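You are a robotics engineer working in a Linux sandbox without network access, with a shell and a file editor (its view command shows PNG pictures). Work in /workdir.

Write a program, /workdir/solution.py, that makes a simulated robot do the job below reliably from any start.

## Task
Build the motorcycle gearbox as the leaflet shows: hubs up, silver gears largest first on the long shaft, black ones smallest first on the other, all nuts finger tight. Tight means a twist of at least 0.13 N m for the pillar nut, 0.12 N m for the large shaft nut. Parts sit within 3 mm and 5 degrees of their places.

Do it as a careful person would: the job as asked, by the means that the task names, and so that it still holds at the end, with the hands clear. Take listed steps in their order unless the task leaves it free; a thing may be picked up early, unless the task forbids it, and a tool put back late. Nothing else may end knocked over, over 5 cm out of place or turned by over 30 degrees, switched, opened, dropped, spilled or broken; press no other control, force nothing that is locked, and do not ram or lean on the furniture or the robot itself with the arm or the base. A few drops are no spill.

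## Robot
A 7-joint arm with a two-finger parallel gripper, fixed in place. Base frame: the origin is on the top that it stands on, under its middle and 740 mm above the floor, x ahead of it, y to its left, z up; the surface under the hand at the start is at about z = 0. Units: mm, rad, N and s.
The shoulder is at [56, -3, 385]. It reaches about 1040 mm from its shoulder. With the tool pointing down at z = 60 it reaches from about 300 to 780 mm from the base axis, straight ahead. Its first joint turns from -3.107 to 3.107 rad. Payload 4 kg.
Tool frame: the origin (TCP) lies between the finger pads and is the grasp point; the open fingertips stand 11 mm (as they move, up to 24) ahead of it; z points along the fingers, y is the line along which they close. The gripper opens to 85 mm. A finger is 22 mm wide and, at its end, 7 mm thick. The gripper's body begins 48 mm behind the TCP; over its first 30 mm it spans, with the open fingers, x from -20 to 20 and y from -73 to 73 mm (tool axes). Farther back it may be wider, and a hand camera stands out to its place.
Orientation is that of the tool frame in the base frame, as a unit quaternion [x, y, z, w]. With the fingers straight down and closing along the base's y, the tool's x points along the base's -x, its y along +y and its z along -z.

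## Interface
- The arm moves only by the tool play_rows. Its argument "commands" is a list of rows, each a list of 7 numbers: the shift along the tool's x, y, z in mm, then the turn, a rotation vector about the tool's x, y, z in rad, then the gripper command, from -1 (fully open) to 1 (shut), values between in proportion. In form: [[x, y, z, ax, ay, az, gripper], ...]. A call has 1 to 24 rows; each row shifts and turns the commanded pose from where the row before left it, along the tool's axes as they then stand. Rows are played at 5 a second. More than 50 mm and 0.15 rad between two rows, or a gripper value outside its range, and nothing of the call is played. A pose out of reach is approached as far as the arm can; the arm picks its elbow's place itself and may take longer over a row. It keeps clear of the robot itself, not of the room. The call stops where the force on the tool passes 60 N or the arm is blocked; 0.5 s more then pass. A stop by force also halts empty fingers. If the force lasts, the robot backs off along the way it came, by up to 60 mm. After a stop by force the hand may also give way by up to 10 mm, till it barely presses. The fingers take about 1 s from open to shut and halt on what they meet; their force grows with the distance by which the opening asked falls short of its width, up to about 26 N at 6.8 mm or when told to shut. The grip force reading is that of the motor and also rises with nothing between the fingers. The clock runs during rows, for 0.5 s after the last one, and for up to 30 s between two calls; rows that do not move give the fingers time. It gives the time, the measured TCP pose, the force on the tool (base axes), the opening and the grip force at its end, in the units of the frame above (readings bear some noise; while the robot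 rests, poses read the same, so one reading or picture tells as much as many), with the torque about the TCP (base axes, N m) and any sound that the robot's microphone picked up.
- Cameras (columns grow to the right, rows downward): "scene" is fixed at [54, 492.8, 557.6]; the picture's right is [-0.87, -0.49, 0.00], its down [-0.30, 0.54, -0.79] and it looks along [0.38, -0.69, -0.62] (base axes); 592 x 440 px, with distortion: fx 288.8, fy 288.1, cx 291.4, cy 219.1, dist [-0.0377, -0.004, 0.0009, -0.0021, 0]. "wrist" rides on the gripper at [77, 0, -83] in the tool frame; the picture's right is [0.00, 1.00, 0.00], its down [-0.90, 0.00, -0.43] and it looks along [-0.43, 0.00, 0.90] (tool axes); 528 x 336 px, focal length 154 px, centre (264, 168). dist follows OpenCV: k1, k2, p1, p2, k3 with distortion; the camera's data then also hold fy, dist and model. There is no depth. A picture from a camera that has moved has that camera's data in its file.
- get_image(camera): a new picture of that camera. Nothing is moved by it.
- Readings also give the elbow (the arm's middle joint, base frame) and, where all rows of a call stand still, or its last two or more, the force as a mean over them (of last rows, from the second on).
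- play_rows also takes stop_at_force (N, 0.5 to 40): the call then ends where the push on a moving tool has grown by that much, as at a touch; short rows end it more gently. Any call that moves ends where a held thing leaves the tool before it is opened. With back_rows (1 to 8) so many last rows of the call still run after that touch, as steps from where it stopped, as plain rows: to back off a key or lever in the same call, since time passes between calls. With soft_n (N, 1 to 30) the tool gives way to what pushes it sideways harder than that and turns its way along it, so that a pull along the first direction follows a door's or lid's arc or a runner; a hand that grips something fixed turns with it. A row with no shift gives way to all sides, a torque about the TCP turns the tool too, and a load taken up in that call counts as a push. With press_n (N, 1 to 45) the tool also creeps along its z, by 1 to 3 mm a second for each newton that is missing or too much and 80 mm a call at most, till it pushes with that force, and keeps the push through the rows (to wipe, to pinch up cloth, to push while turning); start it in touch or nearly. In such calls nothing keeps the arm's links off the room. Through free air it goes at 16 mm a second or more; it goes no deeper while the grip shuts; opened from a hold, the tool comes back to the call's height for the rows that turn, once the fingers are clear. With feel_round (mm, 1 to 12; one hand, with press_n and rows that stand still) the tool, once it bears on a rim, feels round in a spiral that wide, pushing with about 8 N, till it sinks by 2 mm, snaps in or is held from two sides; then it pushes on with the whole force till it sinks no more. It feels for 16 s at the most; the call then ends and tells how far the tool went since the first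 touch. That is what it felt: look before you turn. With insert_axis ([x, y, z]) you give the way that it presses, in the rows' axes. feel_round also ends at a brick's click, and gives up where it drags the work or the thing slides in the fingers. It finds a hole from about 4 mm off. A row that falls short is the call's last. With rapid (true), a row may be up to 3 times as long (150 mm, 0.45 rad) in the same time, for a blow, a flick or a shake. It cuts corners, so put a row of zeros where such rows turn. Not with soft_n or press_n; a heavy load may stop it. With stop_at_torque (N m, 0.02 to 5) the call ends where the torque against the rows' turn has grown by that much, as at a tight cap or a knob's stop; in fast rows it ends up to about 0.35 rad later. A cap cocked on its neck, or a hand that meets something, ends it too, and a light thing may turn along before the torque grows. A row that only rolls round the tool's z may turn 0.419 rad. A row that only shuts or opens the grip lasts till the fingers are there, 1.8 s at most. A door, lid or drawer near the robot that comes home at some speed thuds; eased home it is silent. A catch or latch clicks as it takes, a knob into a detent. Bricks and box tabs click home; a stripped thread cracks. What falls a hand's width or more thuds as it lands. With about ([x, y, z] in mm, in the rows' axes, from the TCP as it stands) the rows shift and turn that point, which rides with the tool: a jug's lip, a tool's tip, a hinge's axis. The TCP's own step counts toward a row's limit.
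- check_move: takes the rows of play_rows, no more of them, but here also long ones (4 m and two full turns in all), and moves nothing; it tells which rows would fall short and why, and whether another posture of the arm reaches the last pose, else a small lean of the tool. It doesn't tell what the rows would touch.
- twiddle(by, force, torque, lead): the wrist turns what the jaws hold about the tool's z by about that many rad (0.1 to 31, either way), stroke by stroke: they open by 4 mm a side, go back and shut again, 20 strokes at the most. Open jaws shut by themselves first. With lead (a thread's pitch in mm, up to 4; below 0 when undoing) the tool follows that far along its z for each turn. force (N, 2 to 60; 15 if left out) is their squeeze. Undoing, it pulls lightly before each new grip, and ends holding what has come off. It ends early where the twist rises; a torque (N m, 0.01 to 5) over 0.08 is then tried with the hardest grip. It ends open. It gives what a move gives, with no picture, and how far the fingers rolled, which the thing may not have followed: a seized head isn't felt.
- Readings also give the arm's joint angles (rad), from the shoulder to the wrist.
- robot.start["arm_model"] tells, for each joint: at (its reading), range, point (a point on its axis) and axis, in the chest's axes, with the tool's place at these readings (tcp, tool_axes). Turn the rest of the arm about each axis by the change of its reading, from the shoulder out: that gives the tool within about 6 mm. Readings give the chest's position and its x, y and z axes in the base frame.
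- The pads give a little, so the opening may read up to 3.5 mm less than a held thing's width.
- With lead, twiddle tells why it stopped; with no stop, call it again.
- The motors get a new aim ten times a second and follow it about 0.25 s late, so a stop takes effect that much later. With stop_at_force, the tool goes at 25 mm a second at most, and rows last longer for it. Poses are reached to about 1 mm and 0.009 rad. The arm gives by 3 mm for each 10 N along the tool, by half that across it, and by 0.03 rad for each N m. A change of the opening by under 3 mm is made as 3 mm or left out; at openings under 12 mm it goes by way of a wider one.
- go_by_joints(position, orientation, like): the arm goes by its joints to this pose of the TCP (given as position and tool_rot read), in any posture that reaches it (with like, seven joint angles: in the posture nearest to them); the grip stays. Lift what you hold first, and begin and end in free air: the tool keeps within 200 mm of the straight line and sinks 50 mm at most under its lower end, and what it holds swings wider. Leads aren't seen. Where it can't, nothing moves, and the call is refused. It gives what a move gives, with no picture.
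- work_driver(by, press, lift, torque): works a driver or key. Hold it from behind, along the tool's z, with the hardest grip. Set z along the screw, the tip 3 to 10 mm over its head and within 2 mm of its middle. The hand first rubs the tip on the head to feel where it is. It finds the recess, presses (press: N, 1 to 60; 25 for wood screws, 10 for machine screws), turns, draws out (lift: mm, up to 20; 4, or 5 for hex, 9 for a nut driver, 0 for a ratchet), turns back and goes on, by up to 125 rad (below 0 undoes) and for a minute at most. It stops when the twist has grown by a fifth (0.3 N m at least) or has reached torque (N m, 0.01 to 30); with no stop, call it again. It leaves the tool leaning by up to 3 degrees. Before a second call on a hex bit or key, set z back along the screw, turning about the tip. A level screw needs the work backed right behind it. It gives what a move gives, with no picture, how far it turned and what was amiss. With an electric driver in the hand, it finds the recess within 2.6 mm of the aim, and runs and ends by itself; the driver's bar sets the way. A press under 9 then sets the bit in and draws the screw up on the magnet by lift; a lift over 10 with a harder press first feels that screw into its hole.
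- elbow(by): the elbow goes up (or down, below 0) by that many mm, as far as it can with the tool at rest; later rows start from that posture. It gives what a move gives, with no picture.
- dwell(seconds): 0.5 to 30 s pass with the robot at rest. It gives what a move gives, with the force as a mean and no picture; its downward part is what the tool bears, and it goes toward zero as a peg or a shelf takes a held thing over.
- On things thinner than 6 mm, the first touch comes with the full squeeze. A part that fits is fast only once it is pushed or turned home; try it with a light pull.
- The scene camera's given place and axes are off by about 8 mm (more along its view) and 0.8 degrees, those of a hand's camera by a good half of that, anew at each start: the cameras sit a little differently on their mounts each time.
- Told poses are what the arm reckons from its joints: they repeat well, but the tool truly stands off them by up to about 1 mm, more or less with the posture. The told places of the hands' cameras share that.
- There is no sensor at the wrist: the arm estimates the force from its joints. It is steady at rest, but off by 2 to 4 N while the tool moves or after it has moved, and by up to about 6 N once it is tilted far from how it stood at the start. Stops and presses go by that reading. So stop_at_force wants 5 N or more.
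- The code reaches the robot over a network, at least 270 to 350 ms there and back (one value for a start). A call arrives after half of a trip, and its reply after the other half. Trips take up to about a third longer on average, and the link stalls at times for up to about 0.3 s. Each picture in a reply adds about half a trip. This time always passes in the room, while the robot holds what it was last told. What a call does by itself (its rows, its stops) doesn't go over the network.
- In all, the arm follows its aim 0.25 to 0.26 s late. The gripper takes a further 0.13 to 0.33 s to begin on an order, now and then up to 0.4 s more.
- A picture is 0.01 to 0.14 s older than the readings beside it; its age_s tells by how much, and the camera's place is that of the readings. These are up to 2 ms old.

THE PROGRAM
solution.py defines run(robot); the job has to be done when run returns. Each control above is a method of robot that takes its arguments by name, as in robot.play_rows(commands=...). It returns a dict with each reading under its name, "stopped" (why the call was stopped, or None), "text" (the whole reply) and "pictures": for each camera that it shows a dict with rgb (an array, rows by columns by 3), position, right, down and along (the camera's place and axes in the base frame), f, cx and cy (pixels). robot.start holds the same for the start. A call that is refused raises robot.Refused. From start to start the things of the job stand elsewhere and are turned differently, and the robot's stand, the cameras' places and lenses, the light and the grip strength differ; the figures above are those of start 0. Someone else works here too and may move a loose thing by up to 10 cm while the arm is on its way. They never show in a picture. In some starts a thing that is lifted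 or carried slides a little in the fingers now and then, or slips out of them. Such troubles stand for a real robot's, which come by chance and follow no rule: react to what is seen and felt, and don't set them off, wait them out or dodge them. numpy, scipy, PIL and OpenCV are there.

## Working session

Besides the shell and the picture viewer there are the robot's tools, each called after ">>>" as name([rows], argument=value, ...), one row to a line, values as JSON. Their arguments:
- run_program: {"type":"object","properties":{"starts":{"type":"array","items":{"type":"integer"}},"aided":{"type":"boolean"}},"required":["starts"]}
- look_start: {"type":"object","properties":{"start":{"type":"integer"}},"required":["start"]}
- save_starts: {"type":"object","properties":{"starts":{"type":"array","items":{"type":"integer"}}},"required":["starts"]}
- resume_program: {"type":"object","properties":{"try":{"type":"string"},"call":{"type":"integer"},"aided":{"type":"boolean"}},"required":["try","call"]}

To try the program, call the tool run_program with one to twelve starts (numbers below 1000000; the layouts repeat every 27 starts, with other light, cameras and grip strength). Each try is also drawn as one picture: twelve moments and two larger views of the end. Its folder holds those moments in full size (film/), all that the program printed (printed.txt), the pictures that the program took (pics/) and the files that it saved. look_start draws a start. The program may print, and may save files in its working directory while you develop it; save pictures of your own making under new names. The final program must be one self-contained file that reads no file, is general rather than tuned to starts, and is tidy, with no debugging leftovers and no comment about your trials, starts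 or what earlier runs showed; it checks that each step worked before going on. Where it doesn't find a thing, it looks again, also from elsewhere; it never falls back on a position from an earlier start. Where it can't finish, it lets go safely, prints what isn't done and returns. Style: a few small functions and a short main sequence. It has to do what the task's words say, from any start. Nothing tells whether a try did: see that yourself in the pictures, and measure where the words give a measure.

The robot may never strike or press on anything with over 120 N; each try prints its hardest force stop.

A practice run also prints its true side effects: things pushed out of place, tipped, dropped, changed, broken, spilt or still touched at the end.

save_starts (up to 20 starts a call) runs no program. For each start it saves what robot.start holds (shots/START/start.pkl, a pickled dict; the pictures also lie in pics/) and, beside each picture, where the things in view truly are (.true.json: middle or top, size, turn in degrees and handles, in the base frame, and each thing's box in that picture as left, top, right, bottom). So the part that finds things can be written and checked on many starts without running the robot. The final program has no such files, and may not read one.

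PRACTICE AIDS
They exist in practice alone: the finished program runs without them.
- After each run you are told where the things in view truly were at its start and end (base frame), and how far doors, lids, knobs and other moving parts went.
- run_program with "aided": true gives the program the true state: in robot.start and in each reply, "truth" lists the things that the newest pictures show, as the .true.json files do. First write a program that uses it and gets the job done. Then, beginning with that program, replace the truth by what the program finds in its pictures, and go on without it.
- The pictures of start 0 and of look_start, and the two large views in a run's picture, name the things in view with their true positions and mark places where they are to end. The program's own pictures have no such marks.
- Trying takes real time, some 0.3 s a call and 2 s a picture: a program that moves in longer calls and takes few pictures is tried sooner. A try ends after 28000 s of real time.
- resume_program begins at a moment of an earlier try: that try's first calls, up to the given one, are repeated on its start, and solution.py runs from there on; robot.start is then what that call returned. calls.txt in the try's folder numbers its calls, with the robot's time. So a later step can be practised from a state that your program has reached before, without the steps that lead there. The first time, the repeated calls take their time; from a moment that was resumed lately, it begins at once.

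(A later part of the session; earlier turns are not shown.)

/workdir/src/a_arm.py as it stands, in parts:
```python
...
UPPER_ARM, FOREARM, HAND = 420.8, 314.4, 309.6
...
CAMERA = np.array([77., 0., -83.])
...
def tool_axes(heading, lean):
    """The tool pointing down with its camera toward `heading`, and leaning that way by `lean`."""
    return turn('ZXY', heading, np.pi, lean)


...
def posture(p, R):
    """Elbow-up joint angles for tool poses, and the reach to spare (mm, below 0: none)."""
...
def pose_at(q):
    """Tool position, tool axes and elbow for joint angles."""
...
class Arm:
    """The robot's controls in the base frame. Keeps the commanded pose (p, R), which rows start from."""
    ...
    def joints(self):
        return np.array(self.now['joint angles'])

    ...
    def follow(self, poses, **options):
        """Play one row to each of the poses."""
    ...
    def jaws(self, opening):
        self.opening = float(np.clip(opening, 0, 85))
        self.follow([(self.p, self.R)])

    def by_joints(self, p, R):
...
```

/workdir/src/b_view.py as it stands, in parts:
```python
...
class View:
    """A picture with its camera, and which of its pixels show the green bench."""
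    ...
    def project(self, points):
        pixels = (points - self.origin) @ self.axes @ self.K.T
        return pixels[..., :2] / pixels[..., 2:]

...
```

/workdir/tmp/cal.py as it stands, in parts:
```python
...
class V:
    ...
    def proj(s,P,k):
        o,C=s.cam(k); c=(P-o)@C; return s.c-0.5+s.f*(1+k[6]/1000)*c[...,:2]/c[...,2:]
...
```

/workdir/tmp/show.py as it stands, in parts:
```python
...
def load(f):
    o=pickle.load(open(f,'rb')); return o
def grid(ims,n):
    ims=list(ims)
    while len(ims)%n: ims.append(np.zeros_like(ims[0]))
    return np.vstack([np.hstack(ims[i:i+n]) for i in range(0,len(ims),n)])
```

```bash
cd /workdir; cat src/a_arm.py > solution.py; cat >> solution.py <<'E'
def run(robot):
    a=Arm(robot); c=np.array(robot.start['pictures']['scene']['position']); s=np.sign(c[1]); rng=np.random.default_rng(1)
    q=rng.uniform([-1.2,-.2,0,.4,-1.57,-1.9,-2.5],[1.2,1.2,0,2.2,1.57,1.9,2.5],(200000,7)); p,R,e=pose_at(q)
    T=np.array([[-55,165*s,400],[-55,165*s,c[2]+100],c,(c+[-55,165*s,c[2]+200])/2]); o=p+R@CAMERA
    C=R@np.array([[0,1,0],[-.9028,0,-.43],[-.43,0,.9028]]).T; L=(T-o[:,None])@C
    ok=((L[...,2]>200)&(abs(L[...,0])<1.6*L[...,2])&(L[...,1]>-1.0*L[...,2])&(L[...,1]<.05*L[...,2])).all(1)&(p[:,2]>420)&(p[:,2]-HAND*R[:,2,2]>420)&(np.hypot(p[:,0],p[:,1])<560)&(p[:,1]*s<100)
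    n=0; print(ok.sum())
    for i in np.flatnonzero(ok)[:14]:
        if a.by_joints(p[i],R[i]): robot.get_image(camera='wrist'); n+=1
        if n==3: break
E
```

```text
(no output)
```

>>> run_program(starts=[122,109], aided=true)

```text
start 122: the program ran to its end; ended at 0 s after 0 calls; force stops 0; side effects: none; picture: runs/015_start122/film.png
truly, at the start (base frame, mm): largest silver gear middle [321.0, 402.0, 9.0], turned 100.0 degrees; smallest black gear middle [31.0, 537.0, 9.0], turned -20.0 degrees; large silver gear middle [652.0, 476.0, 9.0], turned 153.0 degrees; small black gear middle [65.0, 477.0, 9.0], turned 38.0 degrees; small silver gear middle [458.0, 349.0, 9.0], turned -15.0 degrees; large black gear middle [-107.0, 442.0, 9.0], turned 160.0 degrees; smallest silver gear middle [706.0, 320.0, 9.0], turned -44.0 degrees; largest black gear middle [259.0, 126.0, 9.0], turned 60.0 degrees; pillar sleeve middle [123.0, 273.0, 50.0], turned -68.0 degrees; red shaft bearing middle [470.0, 421.0, 5.0], turned 34.0 degrees; pillar sleeve middle [-21.0, 249.0, 38.0], turned -102.0 degrees; red shaft bearing middle [714.0, 118.0, 5.0], turned 0.0 degrees; bearing bridge middle [173.0, 260.0, 6.0], turned 145.0 degrees; front sprocket middle [806.0, 452.0, 8.0], turned 35.0 degrees; pillar nut middle [119.0, 433.0, 6.0], turned 4.0 degrees; pillar nut middle [792.0, 173.0, 6.0], turned 89.0 degrees
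truly, at the end (base frame, mm): largest silver gear middle [321.0, 402.0, 9.0], turned 100.0 degrees; smallest black gear middle [31.0, 537.0, 9.0], turned -20.0 degrees; large silver gear middle [652.0, 476.0, 9.0], turned 153.0 degrees; small black gear middle [65.0, 477.0, 9.0], turned 38.0 degrees; small silver gear middle [458.0, 349.0, 9.0], turned -15.0 degrees; large black gear middle [-107.0, 442.0, 9.0], turned 160.0 degrees; smallest silver gear middle [706.0, 320.0, 9.0], turned -44.0 degrees; largest black gear middle [259.0, 126.0, 9.0], turned 60.0 degrees; pillar sleeve middle [123.0, 273.0, 50.0], turned -68.0 degrees; red shaft bearing middle [470.0, 421.0, 5.0], turned 34.0 degrees; pillar sleeve middle [-21.0, 249.0, 38.0], turned -102.0 degrees; red shaft bearing middle [714.0, 118.0, 5.0], turned 0.0 degrees; bearing bridge middle [173.0, 260.0, 6.0], turned 145.0 degrees; front sprocket middle [806.0, 452.0, 8.0], turned 35.0 degrees; pillar nut middle [119.0, 433.0, 6.0], turned 4.0 degrees; pillar nut middle [792.0, 173.0, 6.0], turned 89.0 degrees
0

start 109: the program ran to its end; ended at 0 s after 0 calls; force stops 0; side effects: none; picture: runs/015_start109/film.png
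truly, at the start (base frame, mm): largest silver gear middle [324.0, -270.0, 9.0], turned -103.0 degrees; smallest black gear middle [360.0, -159.0, 9.0], turned 23.0 degrees; large silver gear middle [163.0, -307.0, 9.0], turned 89.0 degrees; small black gear middle [755.0, 52.0, 9.0], turned -89.0 degrees; large black gear middle [469.0, 40.0, 9.0], turned 115.0 degrees; smallest silver gear middle [88.0, -376.0, 9.0], turned -122.0 degrees; largest black gear middle [191.0, 126.0, 9.0], turned 127.0 degrees; pillar sleeve middle [584.0, 194.0, 38.0], turned 64.0 degrees; red shaft bearing middle [434.0, -52.0, 5.0], turned -91.0 degrees; pillar sleeve middle [514.0, 200.0, 38.0], turned 147.0 degrees; red shaft bearing middle [106.0, -237.0, 5.0], turned -74.0 degrees; bearing bridge middle [608.0, 258.0, 6.0], turned -69.0 degrees; front sprocket middle [313.0, -498.0, 8.0], turned 40.0 degrees; pillar nut middle [797.0, 176.0, 6.0], turned -102.0 degrees; pillar nut middle [248.0, -232.0, 6.0], turned 104.0 degrees; large shaft nut middle [213.0, -362.0, 6.0], turned 139.0 degrees
truly, at the end (base frame, mm): largest silver gear middle [324.0, -270.0, 9.0], turned -103.0 degrees; smallest black gear middle [360.0, -159.0, 9.0], turned 23.0 degrees; large silver gear middle [163.0, -307.0, 9.0], turned 89.0 degrees; small black gear middle [755.0, 52.0, 9.0], turned -89.0 degrees; large black gear middle [469.0, 40.0, 9.0], turned 115.0 degrees; smallest silver gear middle [88.0, -376.0, 9.0], turned -122.0 degrees; largest black gear middle [191.0, 126.0, 9.0], turned 127.0 degrees; pillar sleeve middle [584.0, 194.0, 38.0], turned 64.0 degrees; red shaft bearing middle [434.0, -52.0, 5.0], turned -91.0 degrees; pillar sleeve middle [514.0, 200.0, 38.0],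 turned 147.0 degrees; red shaft bearing middle [106.0, -237.0, 5.0], turned -74.0 degrees; bearing bridge middle [608.0, 258.0, 6.0], turned -69.0 degrees; front sprocket middle [313.0, -498.0, 8.0], turned 40.0 degrees; pillar nut middle [797.0, 176.0, 6.0], turned -102.0 degrees; pillar nut middle [248.0, -232.0, 6.0], turned 104.0 degrees; large shaft nut middle [213.0, -362.0, 6.0], turned 139.0 degrees
0
```

```bash
cd /workdir; cat src/a_arm.py > solution.py; cat >> solution.py <<'E'
def cands(c):
    s=np.sign(c[1]); rng=np.random.default_rng(1)
    q=rng.uniform([-1.2,-.2,0,.1,-1.57,-2,-2.5],[1.2,1.2,0,2.2,1.57,2,2.5],(300000,7)); p,R,e=pose_at(q)
    T=np.array([[-55,165*s,c[2]+0],c,(c+[-55,165*s,c[2]+100])/2]); o=p+R@CAMERA
    C=R@np.array([[0,1,0],[-.9028,0,-.43],[-.43,0,.9028]]).T; L=(T-o[:,None])@C
    ok=((L[...,2]>100)&(abs(L[...,0])<1.6*L[...,2])&(L[...,1]>-1.0*L[...,2])&(L[...,1]<.05*L[...,2])).all(1)&(p[:,2]>420)&(p[:,2]-HAND*R[:,2,2]>420)&(np.hypot(p[:,0],p[:,1])<560)&(p[:,1]*s<250)
    return p[ok],R[ok]
def run(robot):
    a=Arm(robot); n=0
    for p,R in list(zip(*cands(np.array(robot.start['pictures']['scene']['position']))))[:14]:
        if a.by_joints(p,R): robot.get_image(camera='wrist'); n+=1
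        if n==3: break
E
python -c "
exec(open('solution.py').read())
for c in ([399,498,714],[51,-642,557]): p,R=cands(np.array(c,float)); print(len(p),p[:5].round())"
```

```text
0 []
20 [[ 155.    9.  438.]
 [ 260.   -3.  423.]
 [ 164.  -17.  465.]
 [ 248. -170.  477.]
 [ 283.  -60.  423.]]
```

```bash
cd /workdir; python - <<'E'
s=open('solution.py').read()
s=s.replace("(L[...,1]<.05*L[...,2])","(L[...,1]<np.minimum(.9*L[...,2],.6*abs(L[...,0])))").replace("T=np.array([[-55,165*s,c[2]+0],c,(c+[-55,165*s,c[2]+100])/2])","T=np.array([[-55,165*s,c[2]],c*.8+.2*np.array([-55,165*s,c[2]])])").replace("<560","<640").replace("s<250","s<330").replace("p[:,2]>420","p[:,2]>380")
open('solution.py','w').write(s)
exec(s)
for c in ([399,498,714],[51,-642,557]): p,R=cands(np.array(c,float)); print(len(p),p[:5].round())
E
```

```text
13 [[ 238.  -43.  431.]
 [ 209.  -37.  435.]
 [ 265.  212. 1006.]
 [ 136.  -17.  400.]
 [ 109.  264.  882.]]
220 [[ 146. -256.  440.]
 [ 250.    5.  383.]
 [ 109.  -42.  461.]
 [ 317.    7.  520.]
 [ 530.  132.  463.]]
```

>>> run_program(starts=[122,109], aided=true)

```text
start 122: the program ran to its end; ended at 25 s after 8 calls; force stops 0; side effects: none; picture: runs/016_start122/film.png
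truly, at the start (base frame, mm): largest silver gear middle [321.0, 402.0, 9.0], turned 100.0 degrees; smallest black gear middle [31.0, 537.0, 9.0], turned -20.0 degrees; large silver gear middle [652.0, 476.0, 9.0], turned 153.0 degrees; small black gear middle [65.0, 477.0, 9.0], turned 38.0 degrees; small silver gear middle [458.0, 349.0, 9.0], turned -15.0 degrees; large black gear middle [-107.0, 442.0, 9.0], turned 160.0 degrees; smallest silver gear middle [706.0, 320.0, 9.0], turned -44.0 degrees; largest black gear middle [259.0, 126.0, 9.0], turned 60.0 degrees; pillar sleeve middle [123.0, 273.0, 50.0], turned -68.0 degrees; red shaft bearing middle [470.0, 421.0, 5.0], turned 34.0 degrees; pillar sleeve middle [-21.0, 249.0, 38.0], turned -102.0 degrees; red shaft bearing middle [714.0, 118.0, 5.0], turned 0.0 degrees; bearing bridge middle [173.0, 260.0, 6.0], turned 145.0 degrees; front sprocket middle [806.0, 452.0, 8.0], turned 35.0 degrees; pillar nut middle [119.0, 433.0, 6.0], turned 4.0 degrees; pillar nut middle [792.0, 173.0, 6.0], turned 89.0 degrees
truly, at the end (base frame, mm): largest silver gear middle [321.0, 402.0, 9.0], turned 100.0 degrees; smallest black gear middle [31.0, 537.0, 9.0], turned -20.0 degrees; large silver gear middle [652.0, 476.0, 9.0], turned 153.0 degrees; small black gear middle [65.0, 477.0, 9.0], turned 38.0 degrees; small silver gear middle [458.0, 349.0, 9.0], turned -15.0 degrees; large black gear middle [-107.0, 442.0, 9.0], turned 160.0 degrees; smallest silver gear middle [706.0, 320.0, 9.0], turned -44.0 degrees; largest black gear middle [259.0, 126.0, 9.0], turned 60.0 degrees; pillar sleeve middle [123.0, 273.0, 50.0], turned -68.0 degrees; red shaft bearing middle [470.0, 421.0, 5.0], turned 34.0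 degrees; pillar sleeve middle [-21.0, 249.0, 38.0], turned -102.0 degrees; red shaft bearing middle [714.0, 118.0, 5.0], turned 0.0 degrees; bearing bridge middle [173.0, 260.0, 6.0], turned 145.0 degrees; front sprocket middle [806.0, 452.0, 8.0], turned 35.0 degrees; pillar nut middle [119.0, 433.0, 6.0], turned 4.0 degrees; pillar nut middle [792.0, 173.0, 6.0], turned 89.0 degrees
refused: it found no way there; nothing moved
refused: it found no way there; nothing moved

start 109: the program ran to its end; ended at 33 s after 8 calls; force stops 0; side effects: none; picture: runs/016_start109/film.png
truly, at the start (base frame, mm): largest silver gear middle [324.0, -270.0, 9.0], turned -103.0 degrees; smallest black gear middle [360.0, -159.0, 9.0], turned 23.0 degrees; large silver gear middle [163.0, -307.0, 9.0], turned 89.0 degrees; small black gear middle [755.0, 52.0, 9.0], turned -89.0 degrees; large black gear middle [469.0, 40.0, 9.0], turned 115.0 degrees; smallest silver gear middle [88.0, -376.0, 9.0], turned -122.0 degrees; largest black gear middle [191.0, 126.0, 9.0], turned 127.0 degrees; pillar sleeve middle [584.0, 194.0, 38.0], turned 64.0 degrees; red shaft bearing middle [434.0, -52.0, 5.0], turned -91.0 degrees; pillar sleeve middle [514.0, 200.0, 38.0], turned 147.0 degrees; red shaft bearing middle [106.0, -237.0, 5.0], turned -74.0 degrees; bearing bridge middle [608.0, 258.0, 6.0], turned -69.0 degrees; front sprocket middle [313.0, -498.0, 8.0], turned 40.0 degrees; pillar nut middle [797.0, 176.0, 6.0], turned -102.0 degrees; pillar nut middle [248.0, -232.0, 6.0], turned 104.0 degrees; large shaft nut middle [213.0, -362.0, 6.0], turned 139.0 degrees
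truly, at the end (base frame, mm): largest silver gear middle [324.0, -270.0, 9.0], turned -103.0 degrees; smallest black gear middle [360.0, -159.0, 9.0], turned 23.0 degrees; large silver gear middle [163.0, -307.0, 9.0], turned 89.0 degrees; small black gear middle [755.0, 52.0, 9.0], turned -89.0 degrees; large black gear middle [469.0, 40.0, 9.0], turned 115.0 degrees; smallest silver gear middle [88.0, -376.0, 9.0], turned -122.0 degrees; largest black gear middle [191.0, 126.0, 9.0], turned 127.0 degrees; pillar sleeve middle [584.0, 194.0, 38.0], turned 64.0 degrees; red shaft bearing middle [434.0, -52.0, 5.0], turned -91.0 degrees; pillar sleeve middle [514.0, 200.0, 38.0], turned 147.0 degrees; red shaft bearing middle [106.0, -237.0, 5.0], turned -74.0 degrees; bearing bridge middle [608.0, 258.0, 6.0], turned -69.0 degrees; front sprocket middle [313.0, -498.0, 8.0], turned 40.0 degrees; pillar nut middle [797.0, 176.0, 6.0], turned -102.0 degrees; pillar nut middle [248.0, -232.0, 6.0], turned 104.0 degrees; large shaft nut middle [213.0, -362.0, 6.0], turned 139.0 degrees
refused: it found no way there; nothing moved
refused: it found no way there; nothing moved
```

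```bash
cd /workdir; python - <<'E'
import glob,cv2,sys,json,numpy as np
sys.path.insert(0,'tmp'); from show import grid; from geo import proj
ims=[]
for r,c in (('016_start122',[399,498,714]),('016_start109',[51,-642,557])):
  for f in sorted(glob.glob(f'runs/{r}/pics/*wrist.png'))[-3:]:
    im=cv2.imread(f); p=json.load(open(f[:-3]+'json')); print(f,p['position'])
    for P in [c]+[[-55,165*np.sign(c[1]),z] for z in range(300,1001,100)]:
        u=proj(p,np.array(P,float)); cv2.circle(im,(int(u[0]),int(u[1])),2,(0,0,255) if P is c else (0,255,255),-1)
    ims.append(im)
cv2.imwrite('tmp/a.png',grid(ims,3))
E
```

```text
runs/016_start122/pics/002_wrist.png [320.0, -111.9, 466.4]
runs/016_start122/pics/005_wrist.png [224.4, 242.4, 785.1]
runs/016_start122/pics/010_wrist.png [224.0, 281.5, 804.8]
runs/016_start109/pics/003_wrist.png [321.6, -110.6, 466.5]
runs/016_start109/pics/006_wrist.png [225.6, 242.6, 785.4]
runs/016_start109/pics/011_wrist.png [225.3, 282.2, 804.9]
```

View /workdir/tmp/a.png

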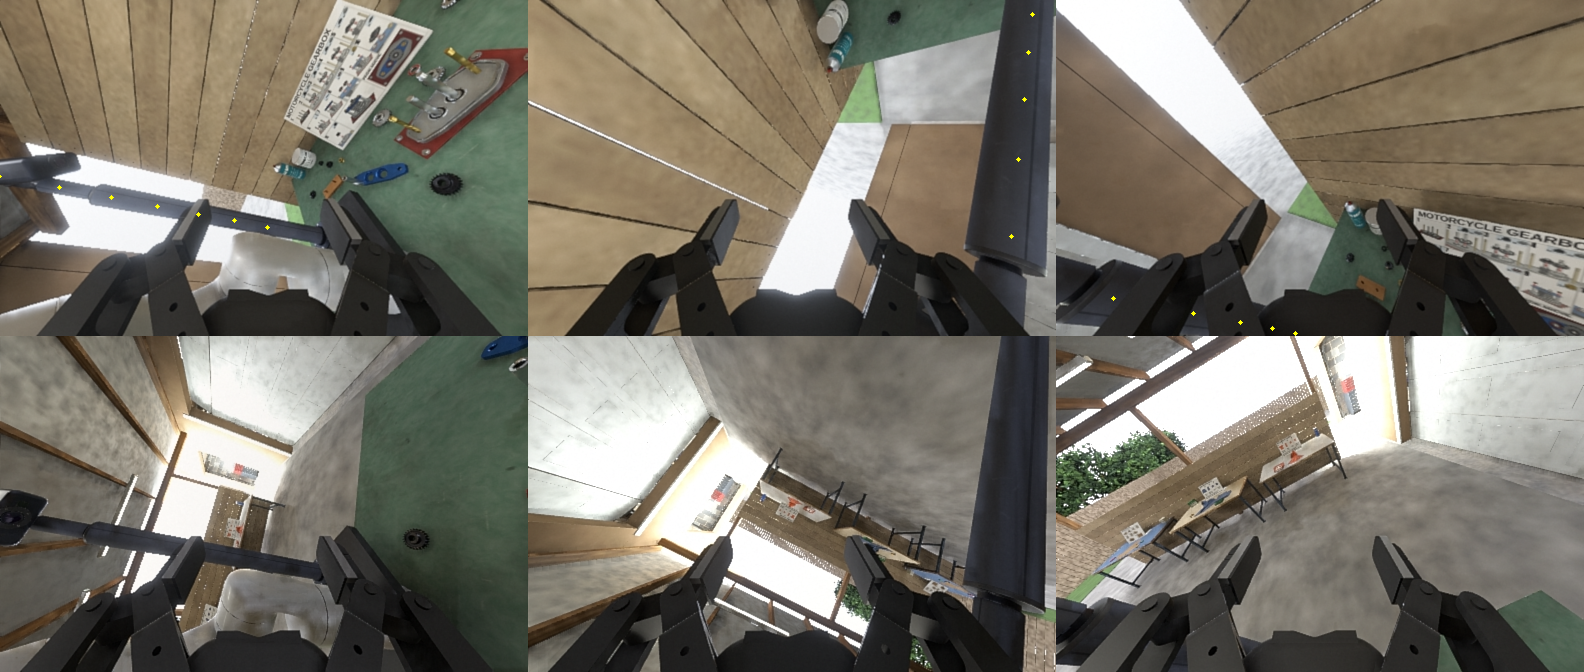

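```bash
cd /workdir; python -c "
import pickle
for s in (103,112,122): print(pickle.load(open(f'runs/013_start{s}/data.pkl','rb'))['scene']['position'])"
cat src/a_arm.py > solution.py; cat >> solution.py <<'E'
def run(robot):
    a=Arm(robot); f=open('log.txt','w'); np.set_printoptions(precision=2,suppress=True,linewidth=200)
    def P(az,r,z,lean=0,sw=0): return np.array([60+r*np.cos(az),r*np.sin(az),z]),tool_axes(az+sw,lean)
    def go(az,r,z,lean=0,sw=0):
        p,R=P(az,r,z,lean,sw); t=a.now['clock']; ok=a.by_joints(p,R); print('gj',az,r,z,lean,sw,ok,round(a.now['clock']-t,1),posture(p,R)[0],a.joints(),file=f); return ok
    def rows(az0,az1,r,z):
        ok=a.follow([P(az,r,z) for az in np.linspace(az0,az1,max(2,int(abs(az1-az0)*r/40)+2))[1:]]); print('rows',az1,r,z,ok,a.joints(),[l for l in a.now['text'].split('\n') if 'reach' in l or 'stopped' in l],file=f); return ok
    a.jaws(0); go(1.0,400,340)
    for az in (1.3,1.45,1.6,1.75,1.9,2.05): go(az,400,340)
    go(1.2,400,340); go(1.2,400,180)
    for az in (1.45,1.6,1.75,1.9,2.05,2.16): go(az,400,180)
    go(1.2,400,180)
    for az in (1.2,1.4,1.6,1.8,2.0): rows(az,az+.2,400,180)
    o=robot.check_move(commands=[[0,0,-150,0,0,0,1],[0,-150,0,0,0,0,1],[0,-150,0,0,0,0,1]]); print(o['text'],file=f)
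    go(1.2,400,180); go(1.2,260,180)
    for az in (1.45,1.6,1.75,1.9): go(az,260,180)
E
```

```text
[  52.  -642.4  557.1]
[  52.8 -643.1  716.8]
[222.2 496.  714.6]
```

>>> run_program(starts=[122], aided=true)

```text
start 122: the program ran to its end; ended at 37 s after 29 calls; force stops 0; side effects: none; picture: runs/017_start122/film.png
truly, at the start (base frame, mm): largest silver gear middle [321.0, 402.0, 9.0], turned 100.0 degrees; smallest black gear middle [31.0, 537.0, 9.0], turned -20.0 degrees; large silver gear middle [652.0, 476.0, 9.0], turned 153.0 degrees; small black gear middle [65.0, 477.0, 9.0], turned 38.0 degrees; small silver gear middle [458.0, 349.0, 9.0], turned -15.0 degrees; large black gear middle [-107.0, 442.0, 9.0], turned 160.0 degrees; smallest silver gear middle [706.0, 320.0, 9.0], turned -44.0 degrees; largest black gear middle [259.0, 126.0, 9.0], turned 60.0 degrees; pillar sleeve middle [123.0, 273.0, 50.0], turned -68.0 degrees; red shaft bearing middle [470.0, 421.0, 5.0], turned 34.0 degrees; pillar sleeve middle [-21.0, 249.0, 38.0], turned -102.0 degrees; red shaft bearing middle [714.0, 118.0, 5.0], turned 0.0 degrees; bearing bridge middle [173.0, 260.0, 6.0], turned 145.0 degrees; front sprocket middle [806.0, 452.0, 8.0], turned 35.0 degrees; pillar nut middle [119.0, 433.0, 6.0], turned 4.0 degrees; pillar nut middle [792.0, 173.0, 6.0], turned 89.0 degrees
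truly, at the end (base frame, mm): largest silver gear middle [321.0, 402.0, 9.0], turned 100.0 degrees; smallest black gear middle [31.0, 537.0, 9.0], turned -20.0 degrees; large silver gear middle [652.0, 476.0, 9.0], turned 153.0 degrees; small black gear middle [65.0, 477.0, 9.0], turned 38.0 degrees; small silver gear middle [458.0, 349.0, 9.0], turned -15.0 degrees; large black gear middle [-107.0, 442.0, 9.0], turned 160.0 degrees; smallest silver gear middle [706.0, 320.0, 9.0], turned -44.0 degrees; largest black gear middle [259.0, 126.0, 9.0], turned 60.0 degrees; pillar sleeve middle [123.0, 273.0, 50.0], turned -68.0 degrees; red shaft bearing middle [470.0, 421.0, 5.0], turned 34.0 degrees; pillar sleeve middle [-21.0, 249.0, 38.0], turned -102.0 degrees; red shaft bearing middle [714.0, 118.0, 5.0], turned 0.0 degrees; bearing bridge middle [173.0, 260.0, 6.0], turned 145.0 degrees; front sprocket middle [806.0, 452.0, 8.0], turned 35.0 degrees; pillar nut middle [119.0, 433.0, 6.0], turned 4.0 degrees; pillar nut middle [792.0, 173.0, 6.0], turned 89.0 degrees
refused: it found no way there; nothing moved
refused: it found no way there; nothing moved
refused: it found no way there; nothing moved
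refused: it found no way there; nothing moved
refused: it found no way there; nothing moved
refused: it found no way there; nothing moved
refused: it found no way there; nothing moved
refused: it found no way there; nothing moved
refused: it found no way there; nothing moved
refused: it found no way there; nothing moved
refused: it found no way there; nothing moved
refused: it found no way there; nothing moved
```

```bash
cd /workdir; cat runs/017_start122/log.txt
```

```text
gj 1.0 400 340 0 0 True 7.8 [ 1.    0.28  0.    1.75  0.    1.11 -0.  ] [ 0.98  0.29 -0.03  1.74  0.01  1.12 -0.01]
gj 1.3 400 340 0 0 True 1.7 [ 1.3   0.28  0.    1.75  0.    1.11 -0.  ] [ 1.27  0.29 -0.04  1.74  0.01  1.11 -0.01]
gj 1.45 400 340 0 0 False 0.0 [ 1.45  0.28  0.    1.75  0.    1.11 -0.  ] [ 1.27  0.29 -0.04  1.74  0.01  1.11 -0.01]
gj 1.6 400 340 0 0 False 0.0 [1.6  0.28 0.   1.75 0.   1.11 0.  ] [ 1.27  0.29 -0.04  1.74  0.01  1.11 -0.01]
gj 1.75 400 340 0 0 False 0.0 [ 1.75  0.28  0.    1.75  0.    1.11 -0.  ] [ 1.27  0.29 -0.04  1.74  0.01  1.11 -0.01]
gj 1.9 400 340 0 0 False 0.0 [ 1.9   0.28  0.    1.75  0.    1.11 -0.  ] [ 1.27  0.29 -0.04  1.74  0.01  1.11 -0.01]
gj 2.05 400 340 0 0 False 0.0 [ 2.05  0.28  0.    1.75  0.    1.11 -0.  ] [ 1.27  0.29 -0.04  1.74  0.01  1.11 -0.01]
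gj 1.2 400 340 0 0 True 2.7 [ 1.2   0.28  0.    1.75  0.    1.11 -0.  ] [ 1.19  0.28 -0.    1.75  0.    1.11  0.01]
gj 1.2 400 180 0 0 True 2.4 [ 1.2   0.54  0.    1.98  0.    0.62 -0.  ] [ 1.19  0.54 -0.02  1.98  0.02  0.62 -0.01]
gj 1.45 400 180 0 0 True 1.6 [ 1.45  0.54  0.    1.98  0.    0.62 -0.  ] [ 1.43  0.55 -0.02  1.98  0.03  0.62 -0.02]
gj 1.6 400 180 0 0 True 1.4 [ 1.6   0.54  0.    1.98  0.    0.62 -0.  ] [ 1.61  0.54  0.01  1.98 -0.    0.62  0.  ]
gj 1.75 400 180 0 0 True 1.3 [ 1.75  0.54  0.    1.98  0.    0.62 -0.  ] [ 1.72  0.55 -0.04  1.98  0.04  0.62 -0.03]
gj 1.9 400 180 0 0 False 0.0 [ 1.9   0.54  0.    1.98  0.    0.62 -0.  ] [ 1.72  0.55 -0.04  1.98  0.04  0.62 -0.03]
gj 2.05 400 180 0 0 False 0.0 [ 2.05  0.54  0.    1.98  0.    0.62 -0.  ] [ 1.72  0.55 -0.04  1.98  0.04  0.62 -0.03]
gj 2.16 400 180 0 0 False 0.0 [ 2.16  0.54  0.    1.98  0.    0.62 -0.  ] [ 1.72  0.55 -0.04  1.98  0.04  0.62 -0.03]
gj 1.2 400 180 0 0 True 3.2 [ 1.2   0.54  0.    1.98  0.    0.62 -0.  ] [ 1.2   0.54  0.01  1.98 -0.01  0.61  0.01]
rows 1.4 400 180 True [ 1.37  0.54 -0.04  1.98  0.05  0.62 -0.04] []
rows 1.5999999999999999 400 180 True [ 1.53  0.55 -0.1   1.98  0.09  0.62 -0.09] []
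rows 1.8 400 180 True [ 1.69  0.55 -0.15  1.97  0.14  0.63 -0.13] []
rows 2.0 400 180 True [ 1.73  0.58 -0.39  1.97  0.35  0.66 -0.34] []
rows 2.2 400 180 True [ 1.75  0.65 -0.66  1.96  0.59  0.73 -0.56] []
would fall short: row 3 (row 3: the arm would meet the robot's body; short by 101.0 mm and 0.0 rad; another posture of the arm reaches the last pose)
gj 1.2 400 180 0 0 True 3.0 [ 1.2   0.54  0.    1.98  0.    0.62 -0.  ] [ 1.19  0.54 -0.01  1.98  0.    0.62  0.01]
gj 1.2 260 180 0 0 True 2.1 [ 1.2   0.34  0.    2.41  0.    0.38 -0.  ] [ 1.17  0.34 -0.03  2.41  0.02  0.38 -0.01]
gj 1.45 260 180 0 0 False 0.0 [ 1.45  0.34  0.    2.41  0.    0.38 -0.  ] [ 1.17  0.34 -0.03  2.41  0.02  0.38 -0.01]
gj 1.6 260 180 0 0 False 0.0 [ 1.6   0.34  0.    2.41  0.    0.38 -0.  ] [ 1.17  0.34 -0.03  2.41  0.02  0.38 -0.01]
gj 1.75 260 180 0 0 False 0.0 [ 1.75  0.34  0.    2.41  0.    0.38 -0.  ] [ 1.17  0.34 -0.03  2.41  0.02  0.38 -0.01]
gj 1.9 260 180 0 0 False 0.0 [ 1.9   0.34  0.    2.41  0.    0.38 -0.  ] [ 1.17  0.34 -0.03  2.41  0.02  0.38 -0.01]
```

```bash
cd /workdir; cat > tmp/col.py <<'E'
import pickle,sys
exec(open('src/a_arm.py').read()+open('src/b_view.py').read())
sys.path.insert(0,'tmp'); from show import grid
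np.set_printoptions(precision=2,suppress=True,linewidth=200)
crops=[];H=[]
for s in (103,112,122):
    d=pickle.load(open(f'runs/013_start{s}/data.pkl','rb')); h=np.zeros((300,300)); A=[]; col=np.zeros((300,300,3))
    for v in d['views']:
        V=View(v['pic']); log=np.log(cv2.GaussianBlur(V.rgb,(0,0),.8)+4); a,b=log[...,1]-log[...,0],log[...,1]-log[...,2]
        a0,b0=np.median(a[V.bench]),np.median(b[V.bench]); A.append((a0,b0,np.median(V.rgb[V.bench][:,1])))
        i=np.clip(((a-a0)[:180]*120+200).astype(int),0,299); j=np.clip(((b-b0)[:180]*120+150).astype(int),0,299); np.add.at(h,(j,i),1); np.add.at(col,(j,i),V.rgb[:180,:,::-1])
        if isinstance(v['tag'],tuple):
            u=V.project(np.array(v['tag'][1])).astype(int); c=cv2.copyMakeBorder(v['pic']['rgb'][...,::-1],40,40,40,40,0)[u[1]+5:u[1]+75,u[0]+5:u[0]+75]; crops.append(cv2.resize(c,None,fx=2,fy=2,interpolation=cv2.INTER_CUBIC))
    A=np.array(A); print(s,A.min(0),np.median(A,0),A.max(0))
    H.append(cv2.applyColorMap((np.log1p(h)/np.log1p(h.max())*255).astype('u1'),cv2.COLORMAP_JET)); H.append((col/(h[...,None]+1e-6)).astype('u1'))
a=grid(crops,12); b=grid(H,6); cv2.imwrite('tmp/a.png',np.vstack([cv2.copyMakeBorder(a,0,0,0,b.shape[1]-a.shape[1],0),b]))
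E
python tmp/col.py
```

```text
103 [ 0.11  0.26 89.  ] [ 0.12  0.27 96.  ] [  0.13   0.28 105.  ]
112 [ 0.16  0.14 92.  ] [ 0.17  0.18 99.  ] [  0.18   0.21 111.  ]
122 [  0.17   0.17 100.  ] [  0.18   0.18 125.  ] [  0.19   0.21 145.  ]
```

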